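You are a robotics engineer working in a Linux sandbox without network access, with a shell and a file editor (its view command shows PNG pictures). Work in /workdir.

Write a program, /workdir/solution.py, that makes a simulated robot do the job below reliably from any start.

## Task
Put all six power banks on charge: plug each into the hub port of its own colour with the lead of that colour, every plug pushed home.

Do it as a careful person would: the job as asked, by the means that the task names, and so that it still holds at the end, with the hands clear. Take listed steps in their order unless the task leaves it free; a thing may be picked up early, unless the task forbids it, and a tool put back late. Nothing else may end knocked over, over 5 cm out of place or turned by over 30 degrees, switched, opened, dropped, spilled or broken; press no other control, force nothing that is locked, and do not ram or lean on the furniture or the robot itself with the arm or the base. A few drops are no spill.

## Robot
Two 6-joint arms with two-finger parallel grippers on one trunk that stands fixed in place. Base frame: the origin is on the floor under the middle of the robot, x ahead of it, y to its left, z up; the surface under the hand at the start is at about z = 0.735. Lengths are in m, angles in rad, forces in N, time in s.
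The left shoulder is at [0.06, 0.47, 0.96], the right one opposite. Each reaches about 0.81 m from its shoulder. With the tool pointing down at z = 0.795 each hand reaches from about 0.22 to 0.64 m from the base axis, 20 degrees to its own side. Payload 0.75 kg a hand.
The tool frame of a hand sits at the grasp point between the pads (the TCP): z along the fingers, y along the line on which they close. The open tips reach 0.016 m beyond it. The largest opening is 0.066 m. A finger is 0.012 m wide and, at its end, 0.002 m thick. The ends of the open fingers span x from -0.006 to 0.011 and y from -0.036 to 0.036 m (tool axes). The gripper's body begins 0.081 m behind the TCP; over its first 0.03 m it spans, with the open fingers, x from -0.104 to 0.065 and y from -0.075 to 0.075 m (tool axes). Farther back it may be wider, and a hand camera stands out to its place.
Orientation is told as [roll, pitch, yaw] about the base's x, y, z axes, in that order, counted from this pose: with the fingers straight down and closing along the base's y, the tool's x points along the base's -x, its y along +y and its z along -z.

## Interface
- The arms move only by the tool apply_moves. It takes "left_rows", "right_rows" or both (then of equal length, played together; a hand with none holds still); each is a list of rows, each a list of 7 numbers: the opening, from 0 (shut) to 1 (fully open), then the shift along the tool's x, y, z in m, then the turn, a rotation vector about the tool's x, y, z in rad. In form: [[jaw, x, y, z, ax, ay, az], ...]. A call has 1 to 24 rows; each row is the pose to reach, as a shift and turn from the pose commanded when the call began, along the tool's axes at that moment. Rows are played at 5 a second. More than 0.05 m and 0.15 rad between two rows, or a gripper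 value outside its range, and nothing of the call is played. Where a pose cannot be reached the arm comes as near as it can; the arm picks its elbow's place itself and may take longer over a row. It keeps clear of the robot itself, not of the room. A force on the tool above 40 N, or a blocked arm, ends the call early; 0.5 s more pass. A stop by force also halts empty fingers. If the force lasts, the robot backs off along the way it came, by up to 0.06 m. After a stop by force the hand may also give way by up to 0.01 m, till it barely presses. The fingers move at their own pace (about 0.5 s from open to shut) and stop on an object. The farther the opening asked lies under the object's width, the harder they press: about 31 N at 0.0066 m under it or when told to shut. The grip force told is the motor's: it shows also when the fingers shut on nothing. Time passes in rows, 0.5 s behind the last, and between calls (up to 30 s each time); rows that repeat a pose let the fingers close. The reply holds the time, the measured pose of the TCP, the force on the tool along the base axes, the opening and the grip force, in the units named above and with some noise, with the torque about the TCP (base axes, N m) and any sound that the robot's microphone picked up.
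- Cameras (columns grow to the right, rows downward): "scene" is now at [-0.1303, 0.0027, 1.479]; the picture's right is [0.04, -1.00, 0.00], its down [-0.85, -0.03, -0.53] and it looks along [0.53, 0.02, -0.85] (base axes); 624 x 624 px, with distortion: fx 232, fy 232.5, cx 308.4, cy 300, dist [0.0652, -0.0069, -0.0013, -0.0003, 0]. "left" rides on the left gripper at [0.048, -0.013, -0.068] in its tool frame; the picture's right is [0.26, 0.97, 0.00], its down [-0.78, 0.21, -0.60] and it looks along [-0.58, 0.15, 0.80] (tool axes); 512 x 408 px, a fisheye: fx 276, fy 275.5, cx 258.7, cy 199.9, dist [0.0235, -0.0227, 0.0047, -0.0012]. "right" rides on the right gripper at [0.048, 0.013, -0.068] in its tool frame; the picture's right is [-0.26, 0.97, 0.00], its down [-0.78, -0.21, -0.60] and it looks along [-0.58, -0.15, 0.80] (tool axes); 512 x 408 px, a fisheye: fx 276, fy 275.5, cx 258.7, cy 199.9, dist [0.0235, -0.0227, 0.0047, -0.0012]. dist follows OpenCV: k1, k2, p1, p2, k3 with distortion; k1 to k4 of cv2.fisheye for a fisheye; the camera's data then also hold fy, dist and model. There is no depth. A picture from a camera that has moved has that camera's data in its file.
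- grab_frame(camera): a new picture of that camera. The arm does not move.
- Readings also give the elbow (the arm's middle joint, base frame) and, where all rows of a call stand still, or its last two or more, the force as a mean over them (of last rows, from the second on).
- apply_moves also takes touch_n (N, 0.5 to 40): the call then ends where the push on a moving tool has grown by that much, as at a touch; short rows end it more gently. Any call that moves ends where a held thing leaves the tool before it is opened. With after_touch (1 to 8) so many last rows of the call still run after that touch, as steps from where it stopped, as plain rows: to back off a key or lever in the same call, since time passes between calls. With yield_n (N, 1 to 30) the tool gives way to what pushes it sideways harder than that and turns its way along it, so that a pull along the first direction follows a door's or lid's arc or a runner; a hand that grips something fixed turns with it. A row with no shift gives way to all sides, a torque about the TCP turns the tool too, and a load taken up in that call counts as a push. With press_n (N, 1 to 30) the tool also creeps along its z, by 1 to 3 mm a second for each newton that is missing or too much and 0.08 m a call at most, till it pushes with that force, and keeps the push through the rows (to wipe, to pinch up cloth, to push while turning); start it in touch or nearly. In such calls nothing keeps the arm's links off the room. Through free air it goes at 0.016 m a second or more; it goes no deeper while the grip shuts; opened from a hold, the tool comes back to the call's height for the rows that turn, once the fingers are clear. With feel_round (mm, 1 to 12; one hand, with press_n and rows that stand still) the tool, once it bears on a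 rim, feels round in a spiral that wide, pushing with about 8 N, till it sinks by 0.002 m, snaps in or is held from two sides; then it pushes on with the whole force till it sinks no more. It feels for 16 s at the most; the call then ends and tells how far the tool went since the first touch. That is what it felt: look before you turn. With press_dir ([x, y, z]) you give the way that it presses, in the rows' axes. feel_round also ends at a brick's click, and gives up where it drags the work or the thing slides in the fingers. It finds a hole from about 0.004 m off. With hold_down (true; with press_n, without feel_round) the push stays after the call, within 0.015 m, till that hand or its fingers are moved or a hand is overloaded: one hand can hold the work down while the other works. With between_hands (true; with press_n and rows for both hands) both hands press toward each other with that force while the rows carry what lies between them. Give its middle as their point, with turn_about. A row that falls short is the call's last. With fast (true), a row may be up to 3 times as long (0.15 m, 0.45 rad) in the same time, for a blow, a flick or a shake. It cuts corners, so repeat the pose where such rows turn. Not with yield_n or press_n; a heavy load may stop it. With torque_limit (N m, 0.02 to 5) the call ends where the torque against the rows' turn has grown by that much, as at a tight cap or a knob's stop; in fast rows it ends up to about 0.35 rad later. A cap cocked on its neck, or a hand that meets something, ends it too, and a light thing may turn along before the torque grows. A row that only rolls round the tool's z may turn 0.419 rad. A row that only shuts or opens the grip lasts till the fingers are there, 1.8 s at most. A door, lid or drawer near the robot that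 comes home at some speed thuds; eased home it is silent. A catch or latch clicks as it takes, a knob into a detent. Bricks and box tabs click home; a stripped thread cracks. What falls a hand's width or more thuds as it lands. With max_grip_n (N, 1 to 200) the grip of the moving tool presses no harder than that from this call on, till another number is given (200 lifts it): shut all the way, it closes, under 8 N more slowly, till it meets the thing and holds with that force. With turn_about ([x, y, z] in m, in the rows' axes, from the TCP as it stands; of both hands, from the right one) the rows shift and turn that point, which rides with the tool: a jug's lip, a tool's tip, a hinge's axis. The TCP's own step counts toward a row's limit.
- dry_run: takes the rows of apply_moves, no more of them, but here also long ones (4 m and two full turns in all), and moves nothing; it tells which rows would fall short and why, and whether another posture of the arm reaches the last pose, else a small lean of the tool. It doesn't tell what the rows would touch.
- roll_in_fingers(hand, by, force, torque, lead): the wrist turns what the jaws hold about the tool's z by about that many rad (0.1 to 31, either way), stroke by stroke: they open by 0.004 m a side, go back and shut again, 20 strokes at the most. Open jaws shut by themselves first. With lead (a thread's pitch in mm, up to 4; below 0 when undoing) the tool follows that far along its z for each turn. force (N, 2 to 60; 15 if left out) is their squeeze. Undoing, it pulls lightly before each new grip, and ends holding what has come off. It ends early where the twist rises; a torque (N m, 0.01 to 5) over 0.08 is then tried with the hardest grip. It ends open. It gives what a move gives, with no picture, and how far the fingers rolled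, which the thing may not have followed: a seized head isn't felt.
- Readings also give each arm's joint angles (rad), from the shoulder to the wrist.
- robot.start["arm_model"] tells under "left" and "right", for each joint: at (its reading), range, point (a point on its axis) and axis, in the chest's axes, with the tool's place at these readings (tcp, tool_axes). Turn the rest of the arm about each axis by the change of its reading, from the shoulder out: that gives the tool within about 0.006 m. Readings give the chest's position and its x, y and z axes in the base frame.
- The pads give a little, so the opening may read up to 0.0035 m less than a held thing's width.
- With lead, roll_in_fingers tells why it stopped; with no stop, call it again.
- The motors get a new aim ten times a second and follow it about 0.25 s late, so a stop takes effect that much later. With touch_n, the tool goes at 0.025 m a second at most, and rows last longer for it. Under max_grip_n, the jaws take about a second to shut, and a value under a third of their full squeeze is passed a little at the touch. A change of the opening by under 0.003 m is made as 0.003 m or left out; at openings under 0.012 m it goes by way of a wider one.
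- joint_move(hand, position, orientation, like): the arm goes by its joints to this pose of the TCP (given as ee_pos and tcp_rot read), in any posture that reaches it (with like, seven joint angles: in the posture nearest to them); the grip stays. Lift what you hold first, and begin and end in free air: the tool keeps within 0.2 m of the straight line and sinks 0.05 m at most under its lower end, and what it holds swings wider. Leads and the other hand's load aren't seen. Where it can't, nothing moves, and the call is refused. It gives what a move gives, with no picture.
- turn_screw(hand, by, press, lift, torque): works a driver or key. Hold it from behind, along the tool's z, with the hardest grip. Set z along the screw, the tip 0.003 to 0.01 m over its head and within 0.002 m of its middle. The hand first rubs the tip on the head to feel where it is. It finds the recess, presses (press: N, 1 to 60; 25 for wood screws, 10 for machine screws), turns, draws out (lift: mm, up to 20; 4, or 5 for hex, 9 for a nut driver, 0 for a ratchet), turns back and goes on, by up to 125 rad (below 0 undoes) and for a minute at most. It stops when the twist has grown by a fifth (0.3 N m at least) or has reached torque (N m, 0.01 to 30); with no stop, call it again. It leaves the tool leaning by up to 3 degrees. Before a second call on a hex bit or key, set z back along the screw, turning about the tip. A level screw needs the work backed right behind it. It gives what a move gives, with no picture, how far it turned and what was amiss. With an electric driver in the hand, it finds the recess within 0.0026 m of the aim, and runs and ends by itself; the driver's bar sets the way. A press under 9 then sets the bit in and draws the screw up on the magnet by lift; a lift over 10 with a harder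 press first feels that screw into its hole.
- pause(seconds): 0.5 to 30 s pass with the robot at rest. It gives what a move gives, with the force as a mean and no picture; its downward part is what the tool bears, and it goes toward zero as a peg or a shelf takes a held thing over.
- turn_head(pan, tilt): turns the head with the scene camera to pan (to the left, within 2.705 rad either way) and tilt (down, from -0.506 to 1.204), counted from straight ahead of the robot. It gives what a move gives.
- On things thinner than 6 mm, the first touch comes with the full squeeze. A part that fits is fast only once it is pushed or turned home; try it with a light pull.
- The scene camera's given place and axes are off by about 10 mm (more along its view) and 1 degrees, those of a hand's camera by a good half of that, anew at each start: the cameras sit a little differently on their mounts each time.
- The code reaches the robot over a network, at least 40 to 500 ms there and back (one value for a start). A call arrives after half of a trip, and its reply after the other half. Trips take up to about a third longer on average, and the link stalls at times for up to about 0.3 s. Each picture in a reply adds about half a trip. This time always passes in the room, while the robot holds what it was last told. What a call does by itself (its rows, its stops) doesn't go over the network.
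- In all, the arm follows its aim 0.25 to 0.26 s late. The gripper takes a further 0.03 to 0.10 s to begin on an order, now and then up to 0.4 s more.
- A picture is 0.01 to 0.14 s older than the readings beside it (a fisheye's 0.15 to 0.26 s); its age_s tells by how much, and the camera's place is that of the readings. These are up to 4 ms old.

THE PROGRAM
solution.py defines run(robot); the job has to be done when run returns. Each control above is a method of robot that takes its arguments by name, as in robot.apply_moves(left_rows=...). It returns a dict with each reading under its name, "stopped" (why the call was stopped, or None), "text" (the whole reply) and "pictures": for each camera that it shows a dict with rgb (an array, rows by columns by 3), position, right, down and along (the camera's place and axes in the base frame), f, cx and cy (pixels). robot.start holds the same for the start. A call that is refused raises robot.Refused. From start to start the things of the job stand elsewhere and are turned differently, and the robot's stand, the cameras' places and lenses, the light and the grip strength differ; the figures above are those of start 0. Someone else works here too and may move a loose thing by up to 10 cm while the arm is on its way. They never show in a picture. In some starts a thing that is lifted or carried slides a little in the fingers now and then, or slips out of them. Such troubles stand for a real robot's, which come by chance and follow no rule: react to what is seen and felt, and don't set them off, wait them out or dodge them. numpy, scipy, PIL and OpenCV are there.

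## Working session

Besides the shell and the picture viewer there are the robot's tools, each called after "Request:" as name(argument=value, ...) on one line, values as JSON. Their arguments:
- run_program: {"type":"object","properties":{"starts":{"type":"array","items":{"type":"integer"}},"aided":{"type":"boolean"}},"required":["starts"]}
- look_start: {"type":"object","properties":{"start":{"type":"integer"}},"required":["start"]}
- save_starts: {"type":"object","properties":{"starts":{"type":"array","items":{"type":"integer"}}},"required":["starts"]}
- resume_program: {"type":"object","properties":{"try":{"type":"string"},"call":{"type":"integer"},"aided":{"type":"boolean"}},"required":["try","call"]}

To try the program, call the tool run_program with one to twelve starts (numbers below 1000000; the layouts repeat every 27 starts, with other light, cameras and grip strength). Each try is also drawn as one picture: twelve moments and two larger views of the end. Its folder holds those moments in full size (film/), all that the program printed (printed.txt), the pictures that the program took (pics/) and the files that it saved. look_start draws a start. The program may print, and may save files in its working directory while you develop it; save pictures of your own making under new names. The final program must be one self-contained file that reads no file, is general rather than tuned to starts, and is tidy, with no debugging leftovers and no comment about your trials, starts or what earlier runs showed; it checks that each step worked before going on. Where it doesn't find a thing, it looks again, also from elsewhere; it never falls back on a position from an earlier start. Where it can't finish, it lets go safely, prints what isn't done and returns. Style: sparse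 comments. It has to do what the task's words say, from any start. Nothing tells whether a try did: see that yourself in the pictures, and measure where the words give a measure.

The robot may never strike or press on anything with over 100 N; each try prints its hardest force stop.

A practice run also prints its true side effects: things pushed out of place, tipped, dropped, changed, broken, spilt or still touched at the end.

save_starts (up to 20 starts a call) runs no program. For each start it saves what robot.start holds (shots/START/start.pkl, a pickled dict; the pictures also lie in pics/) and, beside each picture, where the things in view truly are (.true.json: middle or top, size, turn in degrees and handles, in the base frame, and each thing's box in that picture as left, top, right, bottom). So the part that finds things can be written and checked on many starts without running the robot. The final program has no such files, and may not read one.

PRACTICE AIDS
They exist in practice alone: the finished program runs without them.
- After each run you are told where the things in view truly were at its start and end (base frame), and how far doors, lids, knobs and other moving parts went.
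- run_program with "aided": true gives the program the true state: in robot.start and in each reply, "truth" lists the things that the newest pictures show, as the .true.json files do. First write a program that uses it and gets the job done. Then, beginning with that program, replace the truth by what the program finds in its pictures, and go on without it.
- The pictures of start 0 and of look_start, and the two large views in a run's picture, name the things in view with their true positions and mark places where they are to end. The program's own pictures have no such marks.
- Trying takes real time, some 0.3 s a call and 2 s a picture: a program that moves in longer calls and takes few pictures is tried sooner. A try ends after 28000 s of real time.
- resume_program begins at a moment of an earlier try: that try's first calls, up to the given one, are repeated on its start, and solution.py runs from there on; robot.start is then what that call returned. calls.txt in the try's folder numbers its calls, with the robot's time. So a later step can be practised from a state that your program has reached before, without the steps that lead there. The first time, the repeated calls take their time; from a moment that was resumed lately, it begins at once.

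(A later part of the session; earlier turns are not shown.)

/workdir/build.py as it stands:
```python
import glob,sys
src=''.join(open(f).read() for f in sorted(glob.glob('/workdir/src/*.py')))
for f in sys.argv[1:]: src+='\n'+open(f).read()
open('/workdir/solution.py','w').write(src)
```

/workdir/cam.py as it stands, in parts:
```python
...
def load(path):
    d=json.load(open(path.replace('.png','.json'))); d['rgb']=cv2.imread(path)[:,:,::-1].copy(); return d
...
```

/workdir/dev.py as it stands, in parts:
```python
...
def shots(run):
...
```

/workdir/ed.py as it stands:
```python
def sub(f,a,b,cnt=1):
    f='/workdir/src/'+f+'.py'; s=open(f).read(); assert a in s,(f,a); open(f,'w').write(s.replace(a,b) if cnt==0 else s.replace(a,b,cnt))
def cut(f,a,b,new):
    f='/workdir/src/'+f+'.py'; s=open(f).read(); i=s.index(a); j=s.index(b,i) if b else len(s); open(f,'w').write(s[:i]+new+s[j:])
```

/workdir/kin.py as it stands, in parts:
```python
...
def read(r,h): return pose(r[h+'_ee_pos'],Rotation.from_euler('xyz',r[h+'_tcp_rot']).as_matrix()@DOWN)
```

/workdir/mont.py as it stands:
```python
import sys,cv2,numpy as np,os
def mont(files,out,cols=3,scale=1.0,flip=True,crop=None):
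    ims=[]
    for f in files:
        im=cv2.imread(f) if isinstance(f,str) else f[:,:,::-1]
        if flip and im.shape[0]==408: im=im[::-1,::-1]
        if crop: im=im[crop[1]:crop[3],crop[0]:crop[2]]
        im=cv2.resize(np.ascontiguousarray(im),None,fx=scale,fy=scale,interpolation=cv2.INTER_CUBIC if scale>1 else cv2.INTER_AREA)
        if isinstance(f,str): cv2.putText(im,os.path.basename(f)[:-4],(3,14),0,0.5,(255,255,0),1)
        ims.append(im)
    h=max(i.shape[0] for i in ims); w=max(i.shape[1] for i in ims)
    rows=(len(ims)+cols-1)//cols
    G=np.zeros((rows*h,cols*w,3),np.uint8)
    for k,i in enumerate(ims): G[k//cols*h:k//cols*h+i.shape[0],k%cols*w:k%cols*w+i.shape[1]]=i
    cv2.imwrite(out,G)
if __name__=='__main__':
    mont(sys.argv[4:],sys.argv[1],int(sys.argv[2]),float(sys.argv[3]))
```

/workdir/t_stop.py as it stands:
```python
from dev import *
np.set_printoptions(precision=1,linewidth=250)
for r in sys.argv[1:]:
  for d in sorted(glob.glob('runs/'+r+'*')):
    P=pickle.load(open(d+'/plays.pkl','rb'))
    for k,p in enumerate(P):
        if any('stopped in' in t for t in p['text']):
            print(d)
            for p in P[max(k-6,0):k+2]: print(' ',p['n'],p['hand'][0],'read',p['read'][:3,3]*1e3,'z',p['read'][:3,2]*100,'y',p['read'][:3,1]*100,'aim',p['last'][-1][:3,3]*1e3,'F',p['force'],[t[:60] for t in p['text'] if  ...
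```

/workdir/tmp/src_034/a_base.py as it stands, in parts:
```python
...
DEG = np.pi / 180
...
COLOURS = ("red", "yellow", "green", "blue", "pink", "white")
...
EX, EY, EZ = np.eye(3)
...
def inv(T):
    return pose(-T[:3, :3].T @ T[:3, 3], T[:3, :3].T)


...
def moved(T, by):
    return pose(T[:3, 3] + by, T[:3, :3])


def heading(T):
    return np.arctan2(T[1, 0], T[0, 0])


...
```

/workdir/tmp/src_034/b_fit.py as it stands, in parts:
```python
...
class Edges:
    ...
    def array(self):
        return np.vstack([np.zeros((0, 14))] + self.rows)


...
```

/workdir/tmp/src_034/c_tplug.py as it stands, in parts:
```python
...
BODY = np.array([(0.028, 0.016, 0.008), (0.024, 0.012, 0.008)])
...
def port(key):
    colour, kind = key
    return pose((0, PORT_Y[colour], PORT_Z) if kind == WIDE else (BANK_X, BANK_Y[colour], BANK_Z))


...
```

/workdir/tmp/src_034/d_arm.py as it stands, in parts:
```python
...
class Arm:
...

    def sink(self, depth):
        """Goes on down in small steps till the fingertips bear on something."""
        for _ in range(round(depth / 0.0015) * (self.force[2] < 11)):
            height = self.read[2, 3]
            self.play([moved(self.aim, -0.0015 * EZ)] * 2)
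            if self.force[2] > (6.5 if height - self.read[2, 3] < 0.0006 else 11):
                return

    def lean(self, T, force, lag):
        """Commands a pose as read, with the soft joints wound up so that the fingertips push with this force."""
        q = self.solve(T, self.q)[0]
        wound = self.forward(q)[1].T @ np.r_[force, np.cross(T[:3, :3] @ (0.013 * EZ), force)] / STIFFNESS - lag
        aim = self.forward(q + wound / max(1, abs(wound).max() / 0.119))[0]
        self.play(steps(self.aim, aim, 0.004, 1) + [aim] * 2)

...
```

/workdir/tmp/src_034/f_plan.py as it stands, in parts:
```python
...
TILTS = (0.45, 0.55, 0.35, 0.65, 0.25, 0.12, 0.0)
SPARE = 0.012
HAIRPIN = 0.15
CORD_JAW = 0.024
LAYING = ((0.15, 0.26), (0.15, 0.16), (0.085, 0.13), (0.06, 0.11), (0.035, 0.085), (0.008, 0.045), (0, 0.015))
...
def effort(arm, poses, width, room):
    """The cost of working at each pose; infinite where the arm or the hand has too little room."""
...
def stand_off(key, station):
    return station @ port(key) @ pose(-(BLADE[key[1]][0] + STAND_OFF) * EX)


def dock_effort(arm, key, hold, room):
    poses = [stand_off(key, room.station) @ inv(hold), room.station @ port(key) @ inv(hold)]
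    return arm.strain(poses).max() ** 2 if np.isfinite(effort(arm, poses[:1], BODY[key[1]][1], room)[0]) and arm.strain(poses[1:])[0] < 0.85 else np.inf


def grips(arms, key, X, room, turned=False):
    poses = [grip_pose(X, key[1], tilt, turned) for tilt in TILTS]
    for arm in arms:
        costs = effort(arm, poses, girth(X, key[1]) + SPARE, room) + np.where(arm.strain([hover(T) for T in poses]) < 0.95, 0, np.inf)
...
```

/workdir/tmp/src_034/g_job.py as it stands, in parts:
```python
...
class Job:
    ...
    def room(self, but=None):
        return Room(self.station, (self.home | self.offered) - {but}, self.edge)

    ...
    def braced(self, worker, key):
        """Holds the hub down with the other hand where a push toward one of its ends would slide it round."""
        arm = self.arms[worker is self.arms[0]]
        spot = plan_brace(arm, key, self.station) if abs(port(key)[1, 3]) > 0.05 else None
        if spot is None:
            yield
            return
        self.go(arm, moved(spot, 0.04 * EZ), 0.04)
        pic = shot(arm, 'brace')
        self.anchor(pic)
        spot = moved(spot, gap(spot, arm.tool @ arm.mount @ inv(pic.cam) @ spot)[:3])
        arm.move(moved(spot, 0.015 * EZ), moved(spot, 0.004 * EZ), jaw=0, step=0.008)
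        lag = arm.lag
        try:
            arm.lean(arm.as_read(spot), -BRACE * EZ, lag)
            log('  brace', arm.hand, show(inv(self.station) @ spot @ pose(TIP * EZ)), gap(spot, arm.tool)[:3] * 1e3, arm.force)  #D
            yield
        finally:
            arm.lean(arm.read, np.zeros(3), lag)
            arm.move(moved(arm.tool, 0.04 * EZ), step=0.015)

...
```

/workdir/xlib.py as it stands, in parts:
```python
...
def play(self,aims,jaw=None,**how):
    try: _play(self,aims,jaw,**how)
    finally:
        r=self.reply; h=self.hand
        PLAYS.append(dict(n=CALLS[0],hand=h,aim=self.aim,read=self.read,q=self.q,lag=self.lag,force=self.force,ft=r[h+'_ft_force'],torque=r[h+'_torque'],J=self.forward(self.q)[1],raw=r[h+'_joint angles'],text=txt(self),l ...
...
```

```bash
cd /workdir; cat src/b_hand.py src/c_station.py; python3 t_stop.py 034; python3 summ.py 034_start2
```

```text
# ---------------------------------------------------------------- the fingers as their own camera sees them

TIP = 0.016


def finger_corner(width, side, which, z):
    """A point at height z on a long edge of a finger, in the tool's axes."""
    d = TIP - z
    x = -0.0049 - 0.36 * d if which.startswith("front") else 0.0049 + 0.2 * d
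    out = 0.0017 + 0.443 * d if which.endswith("out") else 0.1 * d
    return np.array([x, side * (width / 2 + out), z])


def finger_edges(width, M):
    E, dark = Edges(), (-0.33, -0.33, -0.33)
    for side in (1, -1):
        at = lambda which, z: finger_corner(width, side, which, z)
        if side * inv(M)[1, 3] < width / 2 - 0.003:
            E.add(at("front", 0.014), at("front", -0.035), 25, -EX, dark, 1)
            E.add(at("front", TIP) + 0.0015 * EX, at("back", TIP) - 0.0015 * EX, 8, EZ, dark, 1)
        E.add(at("back out", 0.014), at("back out", -0.022), 20, (1, side, 0), dark, 1)
    return E.array()


def finger_shadow(pic, mount, width, grow, sides=(1, -1)):
    """The pixels that the fingers cover."""
    mask = np.zeros((pic.h, pic.w), np.uint8)
    profile = ((-0.02, -0.026), (0.013, -0.026), (0.02, -0.033), (0.024, -0.042), (0.023, -0.05), (0.016, -0.06), (-0.033, -0.062))
    for side in sides:
        blade = [finger_corner(width, side, w, z) for w in ("front", "back", "back out", "front out") for z in (TIP, -0.03)]
        root = [(x, side * (width / 2 + out), z) for x, z in profile for out in (0.1 * (TIP - z), 0.028)]
        for corners in (np.array(blade), np.array(root)):
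            t = np.linspace(0, 1, 21)[:, None, None, None]
            P = put(inv(mount), (corners[:, None] * t + corners[None] * (1 - t)).reshape(-1, 3))
            shown = (P[:, 2] > 0.002) & (np.linalg.norm(P, axis=1) > 0.03)
            outline = cv2.convexHull(np.rint(8 * pic.project(P[shown])).astype(np.int32))
            cv2.fillConvexPoly(mask, outline, 1, shift=3)
    return cv2.dilate(mask, cv2.getStructuringElement(cv2.MORPH_ELLIPSE, (2 * grow + 1,) * 2)) > 0


def fit_mount(shots, told):
    """The camera's true pose in the tool's axes, from pictures of the fingers at several openings."""
    probes = []
    for pic, width in shots:
        dark = ramp(pic.rgb.max(-1), 110, 80).astype(np.float32)
        within, beside = [], []
        for side in (1, -1):
            for z in (0.014, 0.01, 0.005, 0, -0.008, -0.016, -0.024):
                f, b, c = (finger_corner(width, side, w, z) for w in ("front", "back", "back out"))
                within += [f + 0.001 * EX, b, 0.9 * c + 0.1 * b]
                beside += [f - (0.002, side * 0.002, 0), c + (0.002, side * 0.003, 0)]
            beside += [(x, side * width / 2, 0.0205) for x in (-0.005, 0, 0.005)]
        probes.append((pic, {k: cv2.GaussianBlur(dark, (0, 0), k) for k in (8, 4, 2)}, np.array(within), np.array(beside)))

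    def score(T, k):
        return sum(pic.lookup(dark[k], pic.project(put_all(T, a))).mean(1) - pic.lookup(dark[k], pic.project(put_all(T, b))).mean(1)
                   for pic, dark, a, b in probes)

    sigma = np.r_[[0.009] * 3, [0.011] * 3]
    rough, _ = search(score, inv(told), pose(), sigma, (8, 8, 4, 4, 2, 2), 600)
    views = [(pic, pose(), lambda M, w=width: finger_edges(w, M)) for pic, width in shots]
    return Fit(views, inv(told), pose(), sigma, (8, 5, 3, 2, 1.5), start=rough, groups=1, grow=0.2)


# ---------------------------------------------------------------- the station
# Its frame: on the table under the middle of the hub's front, x into the hub, y to the left.

PORT_Y = 0.154 - 0.056 * np.arange(6)
PORT_Z = 0.028
BANK_Y = PORT_Y - 0.028
BANK_X, BANK_Z, BANK_TOP = 0.0504, 0.074, 0.0864


def station_from_afar(pic):
    """The station's pose to about a centimetre, from the row of coloured banks and patches."""
    cell = 0.003
    xs, ys = np.arange(0.1, 1.0, cell), np.arange(-0.6, 0.6, cell)
    maps = pic.maps[:WHITE]
    layers = []
    for z, spots in ((BANK_TOP, [(x, y, k) for k in range(WHITE) for x in (0.055, 0.075, 0.1, 0.125, 0.14) for y in BANK_Y[k:k + 1]]),
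                     (PORT_Z, [(0, PORT_Y[k] + d, k) for k in range(WHITE) for d in (-0.011, 0.011)])):
        layers.append(([cv2.GaussianBlur(pic.from_above(m, xs, ys, TABLE + z)[0], (0, 0), 1.2) for m in maps], spots))
    pad, best = 75, (0, None)
    for yaw in np.arange(-40, 40.1, 1.5) * DEG:
        score = np.zeros((WHITE, len(xs) - 2 * pad, len(ys) - 2 * pad), np.float32)
        for images, spots in layers:
            for x, y, k in spots:
                i, j = np.rint(rot((0, 0, yaw))[:2, :2] @ (x, y) / cell).astype(int) + pad
                score[k] += images[k][i:i + score.shape[1], j:j + score.shape[2]] / 7
        total = np.sqrt(score).mean(0)
        i, j = np.unravel_index(total.argmax(), total.shape)
        if total[i, j] > best[0]:
            best = (total[i, j], flat(xs[i + pad], ys[j + pad], TABLE, yaw))
    return best


TINTS = np.array([[1, -0.55, -0.55], [0.4, 0.5, -1.1], [-0.7, 1.1, -0.4], [-0.6, -0.3, 1], [1, -1, 0.2], [0.2, 0.3, 0.5]])


def port_edges():
    E = Edges()
    for k in range(6):
        for centre, half, counts, cut, sign, group, part in (
                ((0, PORT_Y[k], PORT_Z), (0.017, 0.0137), (9, 7), 0.003, 1, 1, 0),
                ((-0.0003, PORT_Y[k], PORT_Z), (0.0073, 0.0034), (5, 2), 0.001, -1, 2 + k, 0),
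                ((BANK_X, BANK_Y[k], BANK_Z), (0.0053, 0.0025), (4, 2), 0.0008, -1, 8 + k, 1 + k)):
            for out, along, a, b, count in ((EZ, EY, half[1], half[0], counts[0]), (EY, EZ, half[0], half[1], counts[1])):
                for side in (1, -1):
                    mid = centre + side * a * out
                    E.add(mid - (b - cut) * along, mid + (b - cut) * along, count, side * out, sign * TINTS[k], group, part)
    return E.array()


PORT_EDGES = port_edges()


def station_edges(M, shifts, filled):
    """The edges of the patches, of the ports that aren't filled, of the banks and of the hub's front corners."""
    eye, banks, hub = inv(M)[:3, 3], Edges(), Edges()
    ray = PORT_EDGES[:, :3] - eye
    ports = PORT_EDGES[(ray[:, 0] > 0.25 * np.linalg.norm(ray, axis=1)) & ~np.isin(PORT_EDGES[:, 12], [2 + 6 * kind + k for k, kind in filled])]
    for k in np.flatnonzero(abs(BANK_Y - eye[1]) < 0.13):
        banks.add_box(eye, (BANK_X, BANK_Y[k] - 0.0115, 0.05), (0.146, BANK_Y[k] + 0.0115, BANK_TOP), 0.0033, 0.007, TINTS[k], 14, 1 + k)
    hub.add_box(eye, (0, -0.185, 0), (0.16, 0.185, 0.05), 0.0025, 0.005, (-0.33, -0.33, -0.33), 15)
    banks, hub = banks.array(), hub.array()
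    E = np.vstack([ports, banks[(banks[:, 2] > 0.081) | (banks[:, 2] > 0.072) & (banks[:, 0] < 0.06)],
                   hub[(hub[:, 0] < 0.035) & (abs(hub[:, 4]) < 0.1) & (hub[:, 2] > 0.003)]])
    E[:, 1] += np.r_[0, shifts][E[:, 13].astype(int)]
    return E


def station_search(pic, S, pivot, sigma, filled=()):
    """The station's pose in a hand camera's picture, roughly, from its colours and those of the plugs in it."""
    spots, colour, sign = [], [], []
    for k in range(6):
        on = [(0, PORT_Y[k] + y, PORT_Z + z) for y, z in ((-0.012, 0.009), (0.012, 0.009), (-0.012, -0.009), (0.012, -0.009))]
        on += [(BANK_X, BANK_Y[k] + y, BANK_Z + 0.007) for y in (-0.007, 0.007)] + [(x, BANK_Y[k], BANK_TOP) for x in (0.06, 0.138)]
        off = [(0, PORT_Y[k] + y, PORT_Z + z) for y, z in ((-0.023, 0), (0.023, 0), (0, 0.02))]
        off += [(BANK_X - 0.003, BANK_Y[k], BANK_Z - 0.018)]
        on += [put(port(key), (x, 0, 0.002)) for key in filled if key[0] == k for x in (-0.006, -0.02)]
        spots, colour, sign = spots + on + off, colour + [k] * len(on + off), sign + [1] * len(on) + [-0.5] * len(off)
    spots, colour, sign = np.array(spots), np.array(colour), np.array(sign)
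    maps = {k: np.array([cv2.GaussianBlur(m, (0, 0), k) ** (0.5 if k > 3 else 1) for m in pic.maps]) for k in (9, 5, 2)}

    def score(T, k):
        uv = pic.project(put_all(inv(pic.cam) @ T, spots))
        u, v = np.clip(np.rint(uv[..., 0]).astype(int), 0, pic.w - 1), np.clip(np.rint(uv[..., 1]).astype(int), 0, pic.h - 1)
        value = np.where(pic.sees(uv), maps[k][colour, v, u], 0.3)
        return (value * (sign if k < 9 else sign > 0)).sum(1) / 48

    return search(score, S, pivot, sigma, (9, 9, 5, 5, 5, 2, 2, 2))
runs/034_start14
  62 l read [242.7 148.9 769.7] z [-20.5 -28.8 -93.6] y [ 80.7 -59.    0.5] aim [240.7 147.9 764.9] F [-3.4  4.7  4. ] []
  63 l read [240.5 149.8 768.5] z [-20.5 -28.8 -93.6] y [ 80.7 -59.    0.5] aim [238.5 149.2 771.2] F [ 5.  -5.6 -5.7] []
  64 l read [238.  151.1 755.8] z [-20.6 -28.5 -93.6] y [ 80.8 -59.    0.2] aim [234.1 154.7 748.8] F [ 0.4  1.7 10. ] []
  65 l read [238.3 151.  755.8] z [-20.7 -28.8 -93.5] y [ 81.  -58.7   0.2] aim [234.1 154.7 747.3] F [ 0.2  4.9 16.4] []
  66 l read [237.7 151.6 755.7] z [-21.2 -28.7 -93.4] y [ 81.1 -58.5  -0.5] aim [234.1 154.7 747.3] F [-2.9  7.3 18.4] []
  67 l read [237.9 151.4 755.7] z [-21.1 -28.8 -93.4] y [ 81.3 -58.2  -0.5] aim [234.1 154.7 747.3] F [-1.6  6.  17.4] []
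  68 l read [237.8 151.5 755.8] z [-21.1 -28.6 -93.5] y [ 81.2 -58.3  -0.5] aim [234.1 154.7 747.3] F [-1.3  5.5 17.7] ['stopped in row 1 (left hand): the force on the tool passed i']
  69 l read [237.7 151.6 755.8] z [-21.1 -28.6 -93.5] y [ 81.2 -58.3  -0.5] aim [237.8 151.5 755.8] F [-1.6  1.6  0.2] []
runs/034_start2
  685 r read [ 226.2 -621.8  753.8] z [-42.6   2.4 -90.4] y [-90.2  -8.1  42.3] aim [ 225.8 -628.5  752.7] F [-2.3  2.9 12.2] []
  686 r read [ 226.4 -621.8  752.6] z [-42.7   2.6 -90.4] y [-90.2  -8.2  42.3] aim [ 225.8 -628.5  752.7] F [-2.8  2.2  6.9] []
  687 r read [ 226.5 -621.9  752.4] z [-42.6   2.4 -90.4] y [-90.2  -8.1  42.3] aim [ 225.8 -628.5  751.2] F [-3.1  2.5 10.6] []
  688 r read [ 226.8 -621.7  750.8] z [-42.5   2.6 -90.5] y [-90.3  -8.2  42.2] aim [ 225.8 -628.5  751.2] F [-2.8  2.1  5.8] []
  689 r read [ 227.1 -621.8  750.5] z [-42.5   2.4 -90.5] y [-90.3  -8.2  42.2] aim [ 225.8 -628.5  749.7] F [-2.1  4.3 10.8] []
  690 r read [ 227.2 -622.1  749.8] z [-43.1   2.9 -90.2] y [-90.   -8.3  42.8] aim [ 225.8 -628.5  749.7] F [-3.5  4.4 11.5] []
  691 r read [ 229.  -619.9  755. ] z [-41.9   4.8 -90.7] y [-90.6  -7.9  41.5] aim [ 231.7 -627.4  760.4] F [-1.4  1.1 -0.2] ['stopped in row 2 (right hand): the held thing left the tool;']
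  693 r read [ 228.9 -620.4  755. ] z [-42.    4.4 -90.6] y [-90.6  -7.4  41.7] aim [ 229.  -619.9  755. ] F [ 0.6 -0.6  0.5] []
runs/034_start24
  280 l read [284.2 254.3 754.4] z [-16.2 -28.5 -94.5] y [ 82.4 -56.5   2.9] aim [282.8 258.3 750.9] F [-0.4  0.1  4.7] []
  281 l read [283.7 255.  752.9] z [-16.5 -28.4 -94.5] y [ 82.4 -56.6   2.6] aim [282.8 258.3 749.4] F [-1.9  1.8  3.9] []
  282 l read [283.5 254.8 751.5] z [-16.5 -28.4 -94.5] y [ 82.4 -56.6   2.6] aim [282.8 258.3 747.9] F [-1.9  0.9  7. ] []
  283 l read [283.7 254.7 751.4] z [-16.5 -28.6 -94.4] y [ 82.5 -56.4   2.6] aim [282.8 258.3 746.4] F [-1.4  2.6 11.9] []
  284 l read [281.6 256.6 751.2] z [-17.4 -28.2 -94.4] y [ 82.7 -56.2   1.5] aim [282.8 258.3 746.4] F [-4.9  6.  16.3] []
  285 l read [278.8 258.9 751.1] z [-18.3 -28.3 -94.1] y [ 82.8 -56.    0.8] aim [282.8 258.3 746.4] F [-5.7  9.1 23.3] []
  286 l read [278.2 259.4 751.1] z [-18.5 -28.4 -94.1] y [ 82.8 -56.1   0.7] aim [282.8 258.3 746.4] F [-6.   9.6 24.2] ['stopped in row 1 (left hand): the force on the tool passed i']
  287 l read [277.7 259.9 751.1] z [-18.6 -28.4 -94.1] y [ 83.1 -55.6   0.4] aim [278.2 259.4 751.1] F [-1.   1.3  2.3] []
runs/034_start4
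  72 l read [335.4 313.2 751.8] z [  -1.1    0.2 -100. ] y [99.9 -3.6 -1.1] aim [332.2 313.9 748. ] F [0.7 2.1 4.5] []
  73 l read [335.4 313.  751.3] z [  -1.1    0.2 -100. ] y [99.9 -3.6 -1.1] aim [332.2 313.9 746.5] F [-1.5  1.7  5.9] []
  74 l read [335.6 313.  751.2] z [  -1.1    0.  -100. ] y [99.9 -3.6 -1.1] aim [332.2 313.9 745. ] F [-1.4  2.6 10.7] []
  75 l read [337.5 313.1 751.2] z [  -0.4   -0.3 -100. ] y [99.9 -3.5 -0.4] aim [332.2 313.9 745. ] F [-0.   1.1  9.1] []
  76 l read [337.8 313.1 751.1] z [  -0.2   -0.3 -100. ] y [99.9 -3.5 -0.2] aim [332.2 313.9 743.5] F [-1.7  1.9 15.1] []
  77 l read [338.8 312.9 750.9] z [   0.4   -0.2 -100. ] y [99.9 -3.3  0.4] aim [332.2 313.9 743.5] F [-0.   1.9 16.3] []
  78 l read [338.3 312.8 751. ] z [   0.2   -0.3 -100. ] y [99.9 -3.5  0.2] aim [332.2 313.9 743.5] F [-0.7  1.9 17.3] ['stopped in row 1 (left hand): the force on the tool passed i']
  79 l read [338.4 312.7 751.1] z [   0.2   -0.3 -100. ] y [99.9 -3.5  0.2] aim [338.3 312.8 751. ] F [-2.7  1.4  0.9] []
== 034_start2
 !! [24] EDGE [200. 198.]
 L55T  !! [47] NOTE yellow lies on red
 L56T [49] FERRY yellow left 28 [-35 -52] -0 1,-20 0.98 width 1.7 STEP yW
 L57T [66] FERRY red left 28 [-35 64] -0 -4,8 0.88 width 1.9 STEP rW
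 L15F [87] rW c0.00 r 0.45: m.89 n.76 o.76 al5 push<18.0,14.1> SLID al8 push<18.0,9.6>* seat(53,0.95,0.3) HOME rW
[197] rN c0.00 r 0.45: m.98 n.77 o.59 al2 push<18.0,9.>* seat(44,0.92,-1.6) HOME rN
 L55T [242] yW c0.00 r 0.45: m1 n.87 o.79 SLID al8 push<9.5,2.3>* seat(51,0.88,1.1) HOME yW
[297] yN c0.00 r 0.45: m1 n.87 o.87 al6 push<18.0,24.1> SLID al3 push<1.5,3.3> al2 push<1.5,16.6> SLID al6 push<1.5,13.3> !! [379] the narrow yellow plug did not go in
[388] yN c1.14 r 0.12 T RELAY: m.91 n.84 o.73 STEP yN
[407] yN c1.15 r 0.12 T RELAY: m.88 n.90 o.80 STEP yN
[424] yN c0.90 l 0.55 RELAY: m.64 n.12 !! [429] lost sight of the narrow yellow plug
 seat(64,1.00,-0.1)[436] yN c1.13 r 0.12 T RELAY: m.83 n.82 o.83 STEP yN
[453] yN c0.62 r 0.35: m1 n.98 o.61 SLID al3 push<16.0,9.9>* seat(52,1.00,1.4) HOME yN
 L56T [488] FERRY green left 28 [-50 -33] -0 -1,1 0.93 width 1.9 STEP gW
 L53T [508] gW c0.00 r 0.45: m.99 n.86 o.82 al2 push<16.0,15.>* seat(59,1.00,0.3) HOME gW
[543] gN c0.00 r 0.45: m.98 n.83 o.85 SLID al3 push<14.0,9.9>* seat(46,0.92,0.9) HOME gN
 L55T [578] FERRY blue right 27 [ -50 -104] -0 -5,5 0.95 width 1.7 STEP bW
 L56T [602] bW c0.00 r 0.45: m1 n.85 o.88 al4 push<16.0,11.7>* seat(60,1.00,0.3) HOME bW
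[642] bN c0.00 r 0.45: m.98 n.85 o.81 SLID al2 push<16.0,9.7>* seat(48,0.98,0.5) HOME bN
 L55T [675] FERRY pink right 27 [ -50 -160] -0 -6,6 0.82 width 1.7 SHORT ['stopped in row 2 (right hand): the held thing left the tool; t !! [677] the right hand was stopped
 L55T [698] FERRY pink right 27 [ -50 -160] -0 -5,3 0.75 width 2.4 STEP pW
 L56T [723] pW c0.04 r 0.45: m.92 n.89 o.72 al2 push<16.0,10.>* seat(57,0.95,0.2) HOME pW
[765] pN c0.00 r 0.45: m.97 n.87 o.74 al2 push<16.0,9.6>* seat(45,0.90,0.5) HOME pN
 L55T [806] FERRY white right 27 [ -5 -291] -34 -5,-1 0.71 width 1.7 STEP wW
 L56T [828] wW c0.01 r 0.45: m.94 n.70 o.63 al5 push<12.0,8.2>* seat(51,0.78,-0.8) HOME wW
[873] wN c0.00 r 0.45: m.93 n.87 o.77 SLID al5 push<9.5,0.3> al4 push<16.0,6.8>* seat(35,0.67,0.3) HOME wN
 seat(64,1.00,-0.9) seat(50,1.00,-0.3) seat(65,1.00,-0.2) seat(51,1.00,-0.) seat(60,0.94,-0.1) seat(49,0.96,0.1) seat(64,1.00,0.1) seat(48,0.94,-0.4) seat(60,0.98,-0.2) seat(48,0.96,-0.2) seat(46,0.77,-0.4) seat(48,0.92,-0.7) CHECKED 12 956
RESULT 12 home; tries 24 missing
```

```bash
cd /workdir; cat > t_close.py <<'E'
from dev import *
np.set_printoptions(precision=1,linewidth=250)
for r in sys.argv[1:]:
  for d in sorted(glob.glob('runs/'+r+'*')):
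    P=pickle.load(open(d+'/plays.pkl','rb'))
    calls=open(d+'/calls.txt').read().split('\n')
    out=[]
    for k,p in enumerate(P):
        if p['read'][2,3]<0.762 and k>3 and np.allclose(p['last'][-1],P[k-1]['last'][-1]) and k+1<len(P) and (P[k+1]['last'][-1][2,3]>p['last'][-1][2,3]+0.004) and P[k-1]['read'][2,3]<0.762 and P[k-3]['read'][2,3]<0.762 and np.allclose(P[k-2]['last'][-1][:2,3],p['last'][-1][:2,3]):
            out.append('%.0f/%.0f%s'%(P[k-1]['force'][2],p['force'][2],'!'*any('stopped in' in t for t in p['text'])))
    print(d,' '.join(out))
E
python3 t_close.py 030 031 032 033 034; grep -h "SHORT" runs/034*/printed.txt | cut -c1-400; sed -n 60,82p runs/034_start4/calls.txt | cut -c1-200; ls runs/034_start4
```

```text
runs/030_start26 3/-1 4/-1 3/2 4/-1 -8/0 -6/0
runs/030_start4 -1/-4
runs/030_start7 4/1 3/0 3/-0
runs/030_start8 -6/-6
runs/031_start20 15/16 14/11 18/15 12/13 11/2 9/6
runs/031_start8 15/16 4/3 11/10 3/3 5/5
runs/032_start14 8/7 13/12 12/11 12/12 15/15 14/13 13/9 14/10 14/11 12/11
runs/032_start2 13/13 11/10 8/4 12/12 13/13 14/13 12/11 11/10 11/12 14/15
runs/032_start25 14/15 14/12 15/13 15/14 21/23 19/21
runs/032_start4 14/13 17/15 20/18 11/12 11/12 16/15 7/4
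[61]   SHORT ['stops so far: 1, the hardest at 40 N', 'stopped in row 1 (left hand): the force on the tool passed its limit at 40 N (the readings are from after the stop); the commanded pose is now the measured one']
   SHORT ['stopped in row 2 (right hand): the held thing left the tool; the commanded pose is now the measured one']
[275]   SHORT ['stops so far: 1, the hardest at 40 N', 'stopped in row 1 (left hand): the force on the tool passed its limit at 40 N (the readings are from after the stop); the commanded pose is now the measured one']
[67]   SHORT ['stops so far: 1, the hardest at 40 N', 'stopped in row 1 (left hand): the force on the tool passed its limit at 40 N (the readings are from after the stop); the commanded pose is now the measured one']
60 100.2 s apply_moves
61 101.7 s apply_moves
62 103.1 s apply_moves
63 104.5 s apply_moves
64 106.2 s apply_moves
65 106.3 s grab_frame
66 115.2 s apply_moves
67 115.2 s grab_frame
68 116.2 s apply_moves
69 117.6 s apply_moves
70 118.6 s apply_moves
71 119.5 s apply_moves
72 120.5 s apply_moves
73 121.5 s apply_moves
74 122.4 s apply_moves
75 123.6 s apply_moves
76 124.5 s apply_moves
77 125.5 s apply_moves
78 126.3 s apply_moves
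79 127.3 s apply_moves
80 128.3 s apply_moves
81 129.7 s apply_moves
82 131.2 s apply_moves
calls.txt
film
film.png
pics
plays.pkl
printed.txt
shots.pkl
solution.pyTraceback (most recent call last):
  File "/workdir/t_close.py", line 5, in <module>
    P=pickle.load(open(d+'/plays.pkl','rb'))
                  ~~~~^^^^^^^^^^^^^^^^^^^^^
FileNotFoundError: [Errno 2] No such file or directory: 'runs/033_start4/plays.pkl'
```

```bash
cd /workdir; cat > t_slide.py <<'E'
from dev import *
np.set_printoptions(precision=1,linewidth=250)
for r in sys.argv[1:]:
  for d in sorted(glob.glob('runs/'+r+'*')):
    if not os.path.exists(d+'/shots.pkl'): continue
    S=pickle.load(open(d+'/shots.pkl','rb'))
    out=[];last=None;home=set();S0=None
    for s in S:
        if s['S'] is None: continue
        if s['tag']=='edge': last=S0=s['S']
        if last is not None and len(s['home'])>len(home):
            k=list(s['home']-home)[0]; home=s['home']
            g=inv(last)@s['S']; out.append('%s%s %.0f/%.1f'%(COLOURS[k[0]][0],'WN'[k[1]],g[0,3]*1e3,heading(g)/DEG)); last=s['S']
    if S0 is not None: g=inv(S0)@S[-1]['S']; print(d[5:],' | '.join(out),' TOTAL',g[:2,3]*1e3,'%.1f'%(heading(g)/DEG))
E
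sed -i '1a import os' t_slide.py; python3 t_slide.py 030 031 032 034; grep -n "push\|brace" runs/034_start2/printed.txt | cut -c1-150 | sed -n 45,120p
```

```text
032_start14 rW 0/0.1 | rN -0/-0.1 | yW 1/0.0 | yN 0/-0.0 | gW 0/0.0 | gN 0/-0.0 | bW 0/-0.0 | bN 0/0.0 | pW 0/0.0 | pN 0/0.0  TOTAL [1.2 0.9] -0.3
032_start2 rW 0/0.1 | yW -0/-0.1 | yN -0/-0.0 | gW -0/-0.1  TOTAL [-0.7  0.5] -0.1
032_start25 rW -0/-0.0 | rN -0/-0.0 | yW -0/0.0 | yN -0/0.0 | gW -0/0.0 | gN 1/-0.2 | bW 1/-0.0 | bN 0/-0.1 | pW 0/0.1 | pN -0/0.0 | wW -0/0.1 | wN -0/-0.0  TOTAL [ 0.6 -1.4] -0.3
032_start4 rW 0/-0.0 | rN 0/-0.0 | yW 0/-0.0 | yN 0/0.1 | gN 0/0.0 | bW 0/0.1 | bN -0/0.0 | pW 0/-0.1 | pN 0/-0.0 | wW 0/-0.0 | wN 0/0.0  TOTAL [1.7 0.4] 0.0
034_start14 rW 0/0.1 | rN -0/-0.1 | yW -0/0.0 | yN 0/-0.0 | gW 0/-0.0 | gN 0/-0.0 | bW 0/-0.0 | bN 0/0.0 | pW 0/0.0 | pN 0/-0.0 | wW -0/0.0 | wN 0/-0.0  TOTAL [1.7 1. ] -0.1
034_start2 rW 22/-7.0 | rN 11/-3.1 | yW 4/-1.5 | yN 5/-1.6 | gW 0/-0.2 | gN 1/-0.1 | bW 0/-0.1 | bN 1/-0.0 | pW 0/-0.0 | pN 1/-0.0 | wW 0/-0.0 | wN 1/-0.0  TOTAL [47.  18.6] -13.8
034_start24 rW 2/-0.2 | rN -0/0.1 | yW -1/-0.2 | yN -0/-0.2 | gW -0/0.0 | gN 0/-0.1 | bW 0/0.1 | bN 0/0.0 | pW 0/0.1 | pN 0/0.0 | wW 1/-0.1 | wN -0/0.1  TOTAL [1.3 0.6] -0.3
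034_start4 rW 0/-0.0 | rN 0/0.0 | yW 0/-0.0 | yN 0/0.0 | gW 0/-0.0 | gN 0/0.0 | bW -0/-0.0 | bN 0/0.0 | pW 0/0.0 | pN 0/-0.0 | wW 0/-0.0 | wN 0/-0.0  TOTAL [ 1.4 -0.2] -0.0
131:   push 7.0 [-0.  -0.3  0.1] F [ -9.5 -12.3   1.9]
132:   push 9.5 [ 0.1 -0.4 -0.1] F [-9.2 -2.7  1.7]
133:   push 12.0 [ 0.7 -0.4 -0.1] F [-10.8   3.4   1.7]
134:   push 14.0 [ 0.9 -0.6 -0.1] F [-14.5  -5.1   2. ]
135:   push 16.0 [ 4.9 -0.1  0. ] F [-14.9  -7.5  -1.5]
136:   push 16.0 [ 5.2 -0.  -0.1] F [-14.5  -1.1   0.3]
137:   push 18.0 [ 9.6  0.2 -0. ] F [-13.2   0.8  -1.9] heard: snap
151:   push 1.5 [ 2.8 -0.7 -1.3] F [ -6.6 -11.5   1.5]
152:   push 1.5 [ 3.2  0.6 -1.1] F [ -8.3 -14.2   0.8]
153:   push 4.0 [ 4.7  1.1 -1.7] F [-3.7  4.4  3.8]
154:   push 4.0 [ 4.7  1.1 -1.7] F [-4.5  2.8  4. ]
155:   push 7.0 [ 4.9  0.6 -1.7] F [-13.  -13.2   1. ]
156:   push 9.5 [ 5.3  1.  -1.6] F [-9.5  2.3  1.1]
157:   push 12.0 [ 6.3 -0.1 -1.6] F [-14.8  -7.7   0.6]
158:   push 14.0 [ 8.8 -0.5 -0.7] F [-18.4 -10.9   0.4]
159:   push 14.0 [11.7  0.2  0.3] F [-18.3 -10.6   0.2]
160:   push 14.0 [14.5  0.4  0.1] F [-18.9 -12.6   0.1]
162:   push 1.5 [-0.3 -0.4 -0.8] F [-0.9 -0.7  0.9]
163:   push 4.0 [ 0.1 -0.3 -0.8] F [-6.7 -6.9  2. ]
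164:   push 7.0 [ 0.2  0.1 -0.8] F [-8.9 -6.4  1.7]
165:   push 9.5 [ 0.2 -0.2 -0.9] F [-13.5 -10.4   1.1]
166:   push 12.0 [ 0.5 -0.3 -1. ] F [-15.2  -9.6   0.8]
167:   push 14.0 [ 0.9  0.1 -0.9] F [-13.9  -1.    1.4]
168:   push 16.0 [ 1.8 -0.6 -1. ] F [-17.5  -6.9  -0.2]
169:   push 18.0 [ 9.  -0.8  0.2] F [-14.2  -0.5  -0.9] heard: snap
196:   push 1.5 [0.1 0.2 0.4] F [ -5.4 -12.7   1.3]
197:   push 4.0 [ 0.3 -0.3 -0.5] F [-3.7  0.7 -1.1]
198:   push 7.0 [ 2.1 -0.9 -0.7] F [-8.7 -9.3 -1.9]
199:   push 7.0 [ 2.2 -0.8 -0.8] F [-10.  -10.9  -0.2]
200:   push 9.5 [ 2.6 -0.9 -0.9] F [-9.4 -1.3 -2.1]
201:   push 12.0 [ 3.8 -1.6 -0.8] F [-13.8 -10.3  -3.1]
202:   push 12.0 [ 4.1 -1.5 -0.8] F [-12.9  -5.2  -1.4]
203:   push 14.0 [ 5.2 -1.3 -1.1] F [-14.   -3.   -1.9]
204:   push 16.0 [ 9.9 -0.8  0.1] F [-15.6  -4.7  -2.4]
205:   push 16.0 [15.   1.3  0.8] F [-15.7  -8.   -3.8]
207:   push 1.5 [ 0.1 -0.  -0.2] F [-4.3 -6.6  4.4]
208:   push 4.0 [ 0.2 -0.1 -0.3] F [ -7.9 -13.4   4.4]
209:   push 7.0 [ 0.5 -0.2 -0.4] F [-7.9 -2.9  2. ]
210:   push 9.5 [ 2.3 -0.5 -0.6] F [-12.5 -14.2   2.8] heard: snap
229:   push 1.5 [ 1.  -0.3  0.1] F [ -5.8 -11.    1.3]
230:   push 4.0 [ 1.1 -0.3  0.2] F [ -9.  -11.6   0.3]
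231:   push 7.0 [ 1.2 -0.4  0.1] F [-12.2 -10.3   1.2]
232:   push 9.5 [ 1.2 -0.3  0.1] F [-12.9  -9.3   0.1]
233:   push 12.0 [ 1.4 -0.5 -0. ] F [-18.3 -13.2   1.3]
234:   push 14.0 [ 1.5  0.1 -0. ] F [-16.2  -2.9   2.1]
235:   push 16.0 [ 1.6  0.2 -0. ] F [-18.9  -5.3   1.5]
236:   push 18.0 [4.1 0.4 1.7] F [-20.6  -5.9   2.1]
237:   push 18.0 [6.5 1.1 3.7] F [-23.  -11.8   3.5]
238:   push 18.0 [24.1  0.2 11.8] F [-17.1  -4.3   7.5]
243:   push 1.5 [ 7.3 -2.5  1. ] F [ -4.9 -11.    1.5]
244:   push 1.5 [14.2 -2.2  0.6] F [ -5.2 -11.5   1.5]
246:   push 1.5 [ 3.3 -0.9 -0.1] F [ -5.2 -10.7   1.9]
250:   push 1.5 [ 5.6 -2.9  0.1] F [-2.  -4.3  1.3]
251:   push 1.5 [11.3 -3.4  0. ] F [ -4.8 -11.    1.6]
252:   push 1.5 [16.6 -2.9  1. ] F [ -5.4 -11.9   1.5]
261:   push 1.5 [ 6.9 -3.5  0.4] F [-4.1 -8.4  0.9]
262:   push 1.5 [13.3 -3.   2.4] F [ -5.1 -11.5   1.3]
310:   push 1.5 [ 0.5 -0.5 -0. ] F [ -7.6 -10.7   1. ]
311:   push 4.0 [ 1.5 -0.2 -0.2] F [-8.7 -9.   1. ]
312:   push 7.0 [ 2.1 -0.3 -0.2] F [-15.  -14.    1.3]
313:   push 9.5 [ 2.6  0.5 -0.4] F [-9.   4.   6.1]
314:   push 12.0 [ 3.5 -0.9 -0.4] F [-19.6 -13.7   0.6]
315:   push 14.0 [ 4.6 -0.7 -0.7] F [-15.2  -2.2   1. ]
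316:   push 16.0 [ 9.9 -1.  -0.8] F [-13.3   4.7   0.3] heard: snap
341:   push 1.5 [ 5.3 -1.2  0. ] F [-3.2 -9.4  2.9]
342:   push 1.5 [ 5.3  0.3 -1. ] F [ -5.9 -12.4   4.3]
343:   push 4.0 [ 5.6  0.2 -1.2] F [-5.7 -4.7  4. ]
344:   push 7.0 [ 7.7 -1.  -2.2] F [-8.7 -5.9  2.2]
345:   push 7.0 [ 7.8 -1.  -2.2] F [-9.2 -5.2  2.7]
346:   push 9.5 [ 8.  -1.1 -2.4] F [-10.5   0.9   3.2]
347:   push 12.0 [10.  -1.3 -2.3] F [-12.4  -0.1   1.8]
348:   push 12.0 [10.2 -1.4 -2.3] F [-15.8 -10.2   2.1]
349:   push 14.0 [10.5 -1.5 -2.4] F [-18.5 -13.5   2.9]
350:   push 16.0 [15.  -1.8 -2.5] F [-17.1  -7.    2.6] heard: snap
365:   push 1.5 [ 1.9 -1.1  0.2] F [-5.2 -7.8  1.3]
366:   push 1.5 [ 2.5 -0.2 -0.4] F [-6.  -9.2  1.7]
```

```bash
cd /workdir; cat > t_al.py <<'E'
from dev import *
import os
np.set_printoptions(precision=1,linewidth=250)
rows=[]
for d in sorted(glob.glob('runs/0[23]*')):
    if not os.path.exists(d+'/shots.pkl') or d[5:8]<'024': continue
    S=pickle.load(open(d+'/shots.pkl','rb'))
    for k,s in enumerate(S):
        if s['tag']=='al0':
            n=0
            while k+n<len(S) and S[k+n]['tag']=='al%d'%n: n+=1
            p=s['read'][:3,3]; side=1 if s['hand']=='left' else -1
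            rows.append((np.hypot(p[0]-0.06,p[1]-0.47*side),n,side,np.degrees(np.arctan2(-(p[1]-0.47*side)*side,p[0]-0.06))))
rows=np.array(rows)
for lo in np.arange(0.3,0.75,0.05):
    r=rows[(rows[:,0]>=lo)&(rows[:,0]<lo+0.05)]
    if len(r): print('%.2f'%lo,len(r),'mean al %.1f'%r[:,1].mean(),'max',r[:,1].max(),'>=6: %d'%(r[:,1]>=6).sum(),'az %.0f'%r[:,3].mean())
E
python3 t_al.py
```

```text
0.30 4 mean al 3.0 max 5.0 >=6: 0 az 42
0.35 18 mean al 3.3 max 6.0 >=6: 1 az 39
0.40 49 mean al 3.4 max 9.0 >=6: 6 az 44
0.45 76 mean al 3.4 max 9.0 >=6: 9 az 46
0.50 119 mean al 3.4 max 9.0 >=6: 12 az 47
0.55 108 mean al 3.2 max 9.0 >=6: 11 az 48
0.60 33 mean al 3.2 max 9.0 >=6: 3 az 47
0.65 3 mean al 2.7 max 3.0 >=6: 0 az 51
```

```bash
cd /workdir; cat > tmp/e.py <<'E'
from ed import *
sub('f_plan','''def dock_effort(arm, key, hold, room):
    poses = [stand_off(key, room.station) @ inv(hold), room.station @ port(key) @ inv(hold)]
    return arm.strain(poses).max() ** 2 if np.isfinite(effort(arm, poses[:1], BODY[key[1]][1], room)[0]) and arm.strain(poses[1:])[0] < 0.85 else np.inf
''','''def dock_effort(arm, key, hold, room):
    """An arm that works at the far end of the hub leaves the other no room to hold the hub down."""
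    poses = [stand_off(key, room.station) @ inv(hold), room.station @ port(key) @ inv(hold)]
    strain = arm.strain(poses)
    if strain[1] > 0.85 or np.isinf(effort(arm, poses[:1], BODY[key[1]][1], room)[0]):
        return np.inf
    return strain.max() ** 2 + (arm.side * port(key)[1, 3] < -MIDDLE_PORTS)
''')
sub('f_plan','''SPARE = 0.012
''','''SPARE = 0.012
MIDDLE_PORTS = 0.05
''')
sub('g_job',"if abs(port(key)[1, 3]) > 0.05 else None","if abs(port(key)[1, 3]) > MIDDLE_PORTS else None")
cut('d_arm','    def sink(self','    def lean(','''    def sink(self, depth):
        """Goes on down in small steps till the fingertips bear on something, but only lightly."""
        for _ in range(round(depth / 0.0015) * (self.force[2] < 9)):
            height = self.read[2, 3]
            self.play([moved(self.aim, -0.0015 * EZ)] * 2)
            if self.force[2] > (6.5 if height - self.read[2, 3] < 0.0006 else 11):
                break
        for _ in range(4):
            if self.force[2] > 11.5:
                self.play([moved(self.aim, 0.0008 * EZ)] * 2)

''')
E
python3 - <<'E'
import sys; sys.path.insert(0,'/workdir'); exec(open('/workdir/tmp/e.py').read())
E
python3 build.py xlib.py; python3 lint.py
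```

```text
undefined {}
unused ['rays', 'SCENE', 'run', 'MM']
set only ['used', 'x']
no attr []
```

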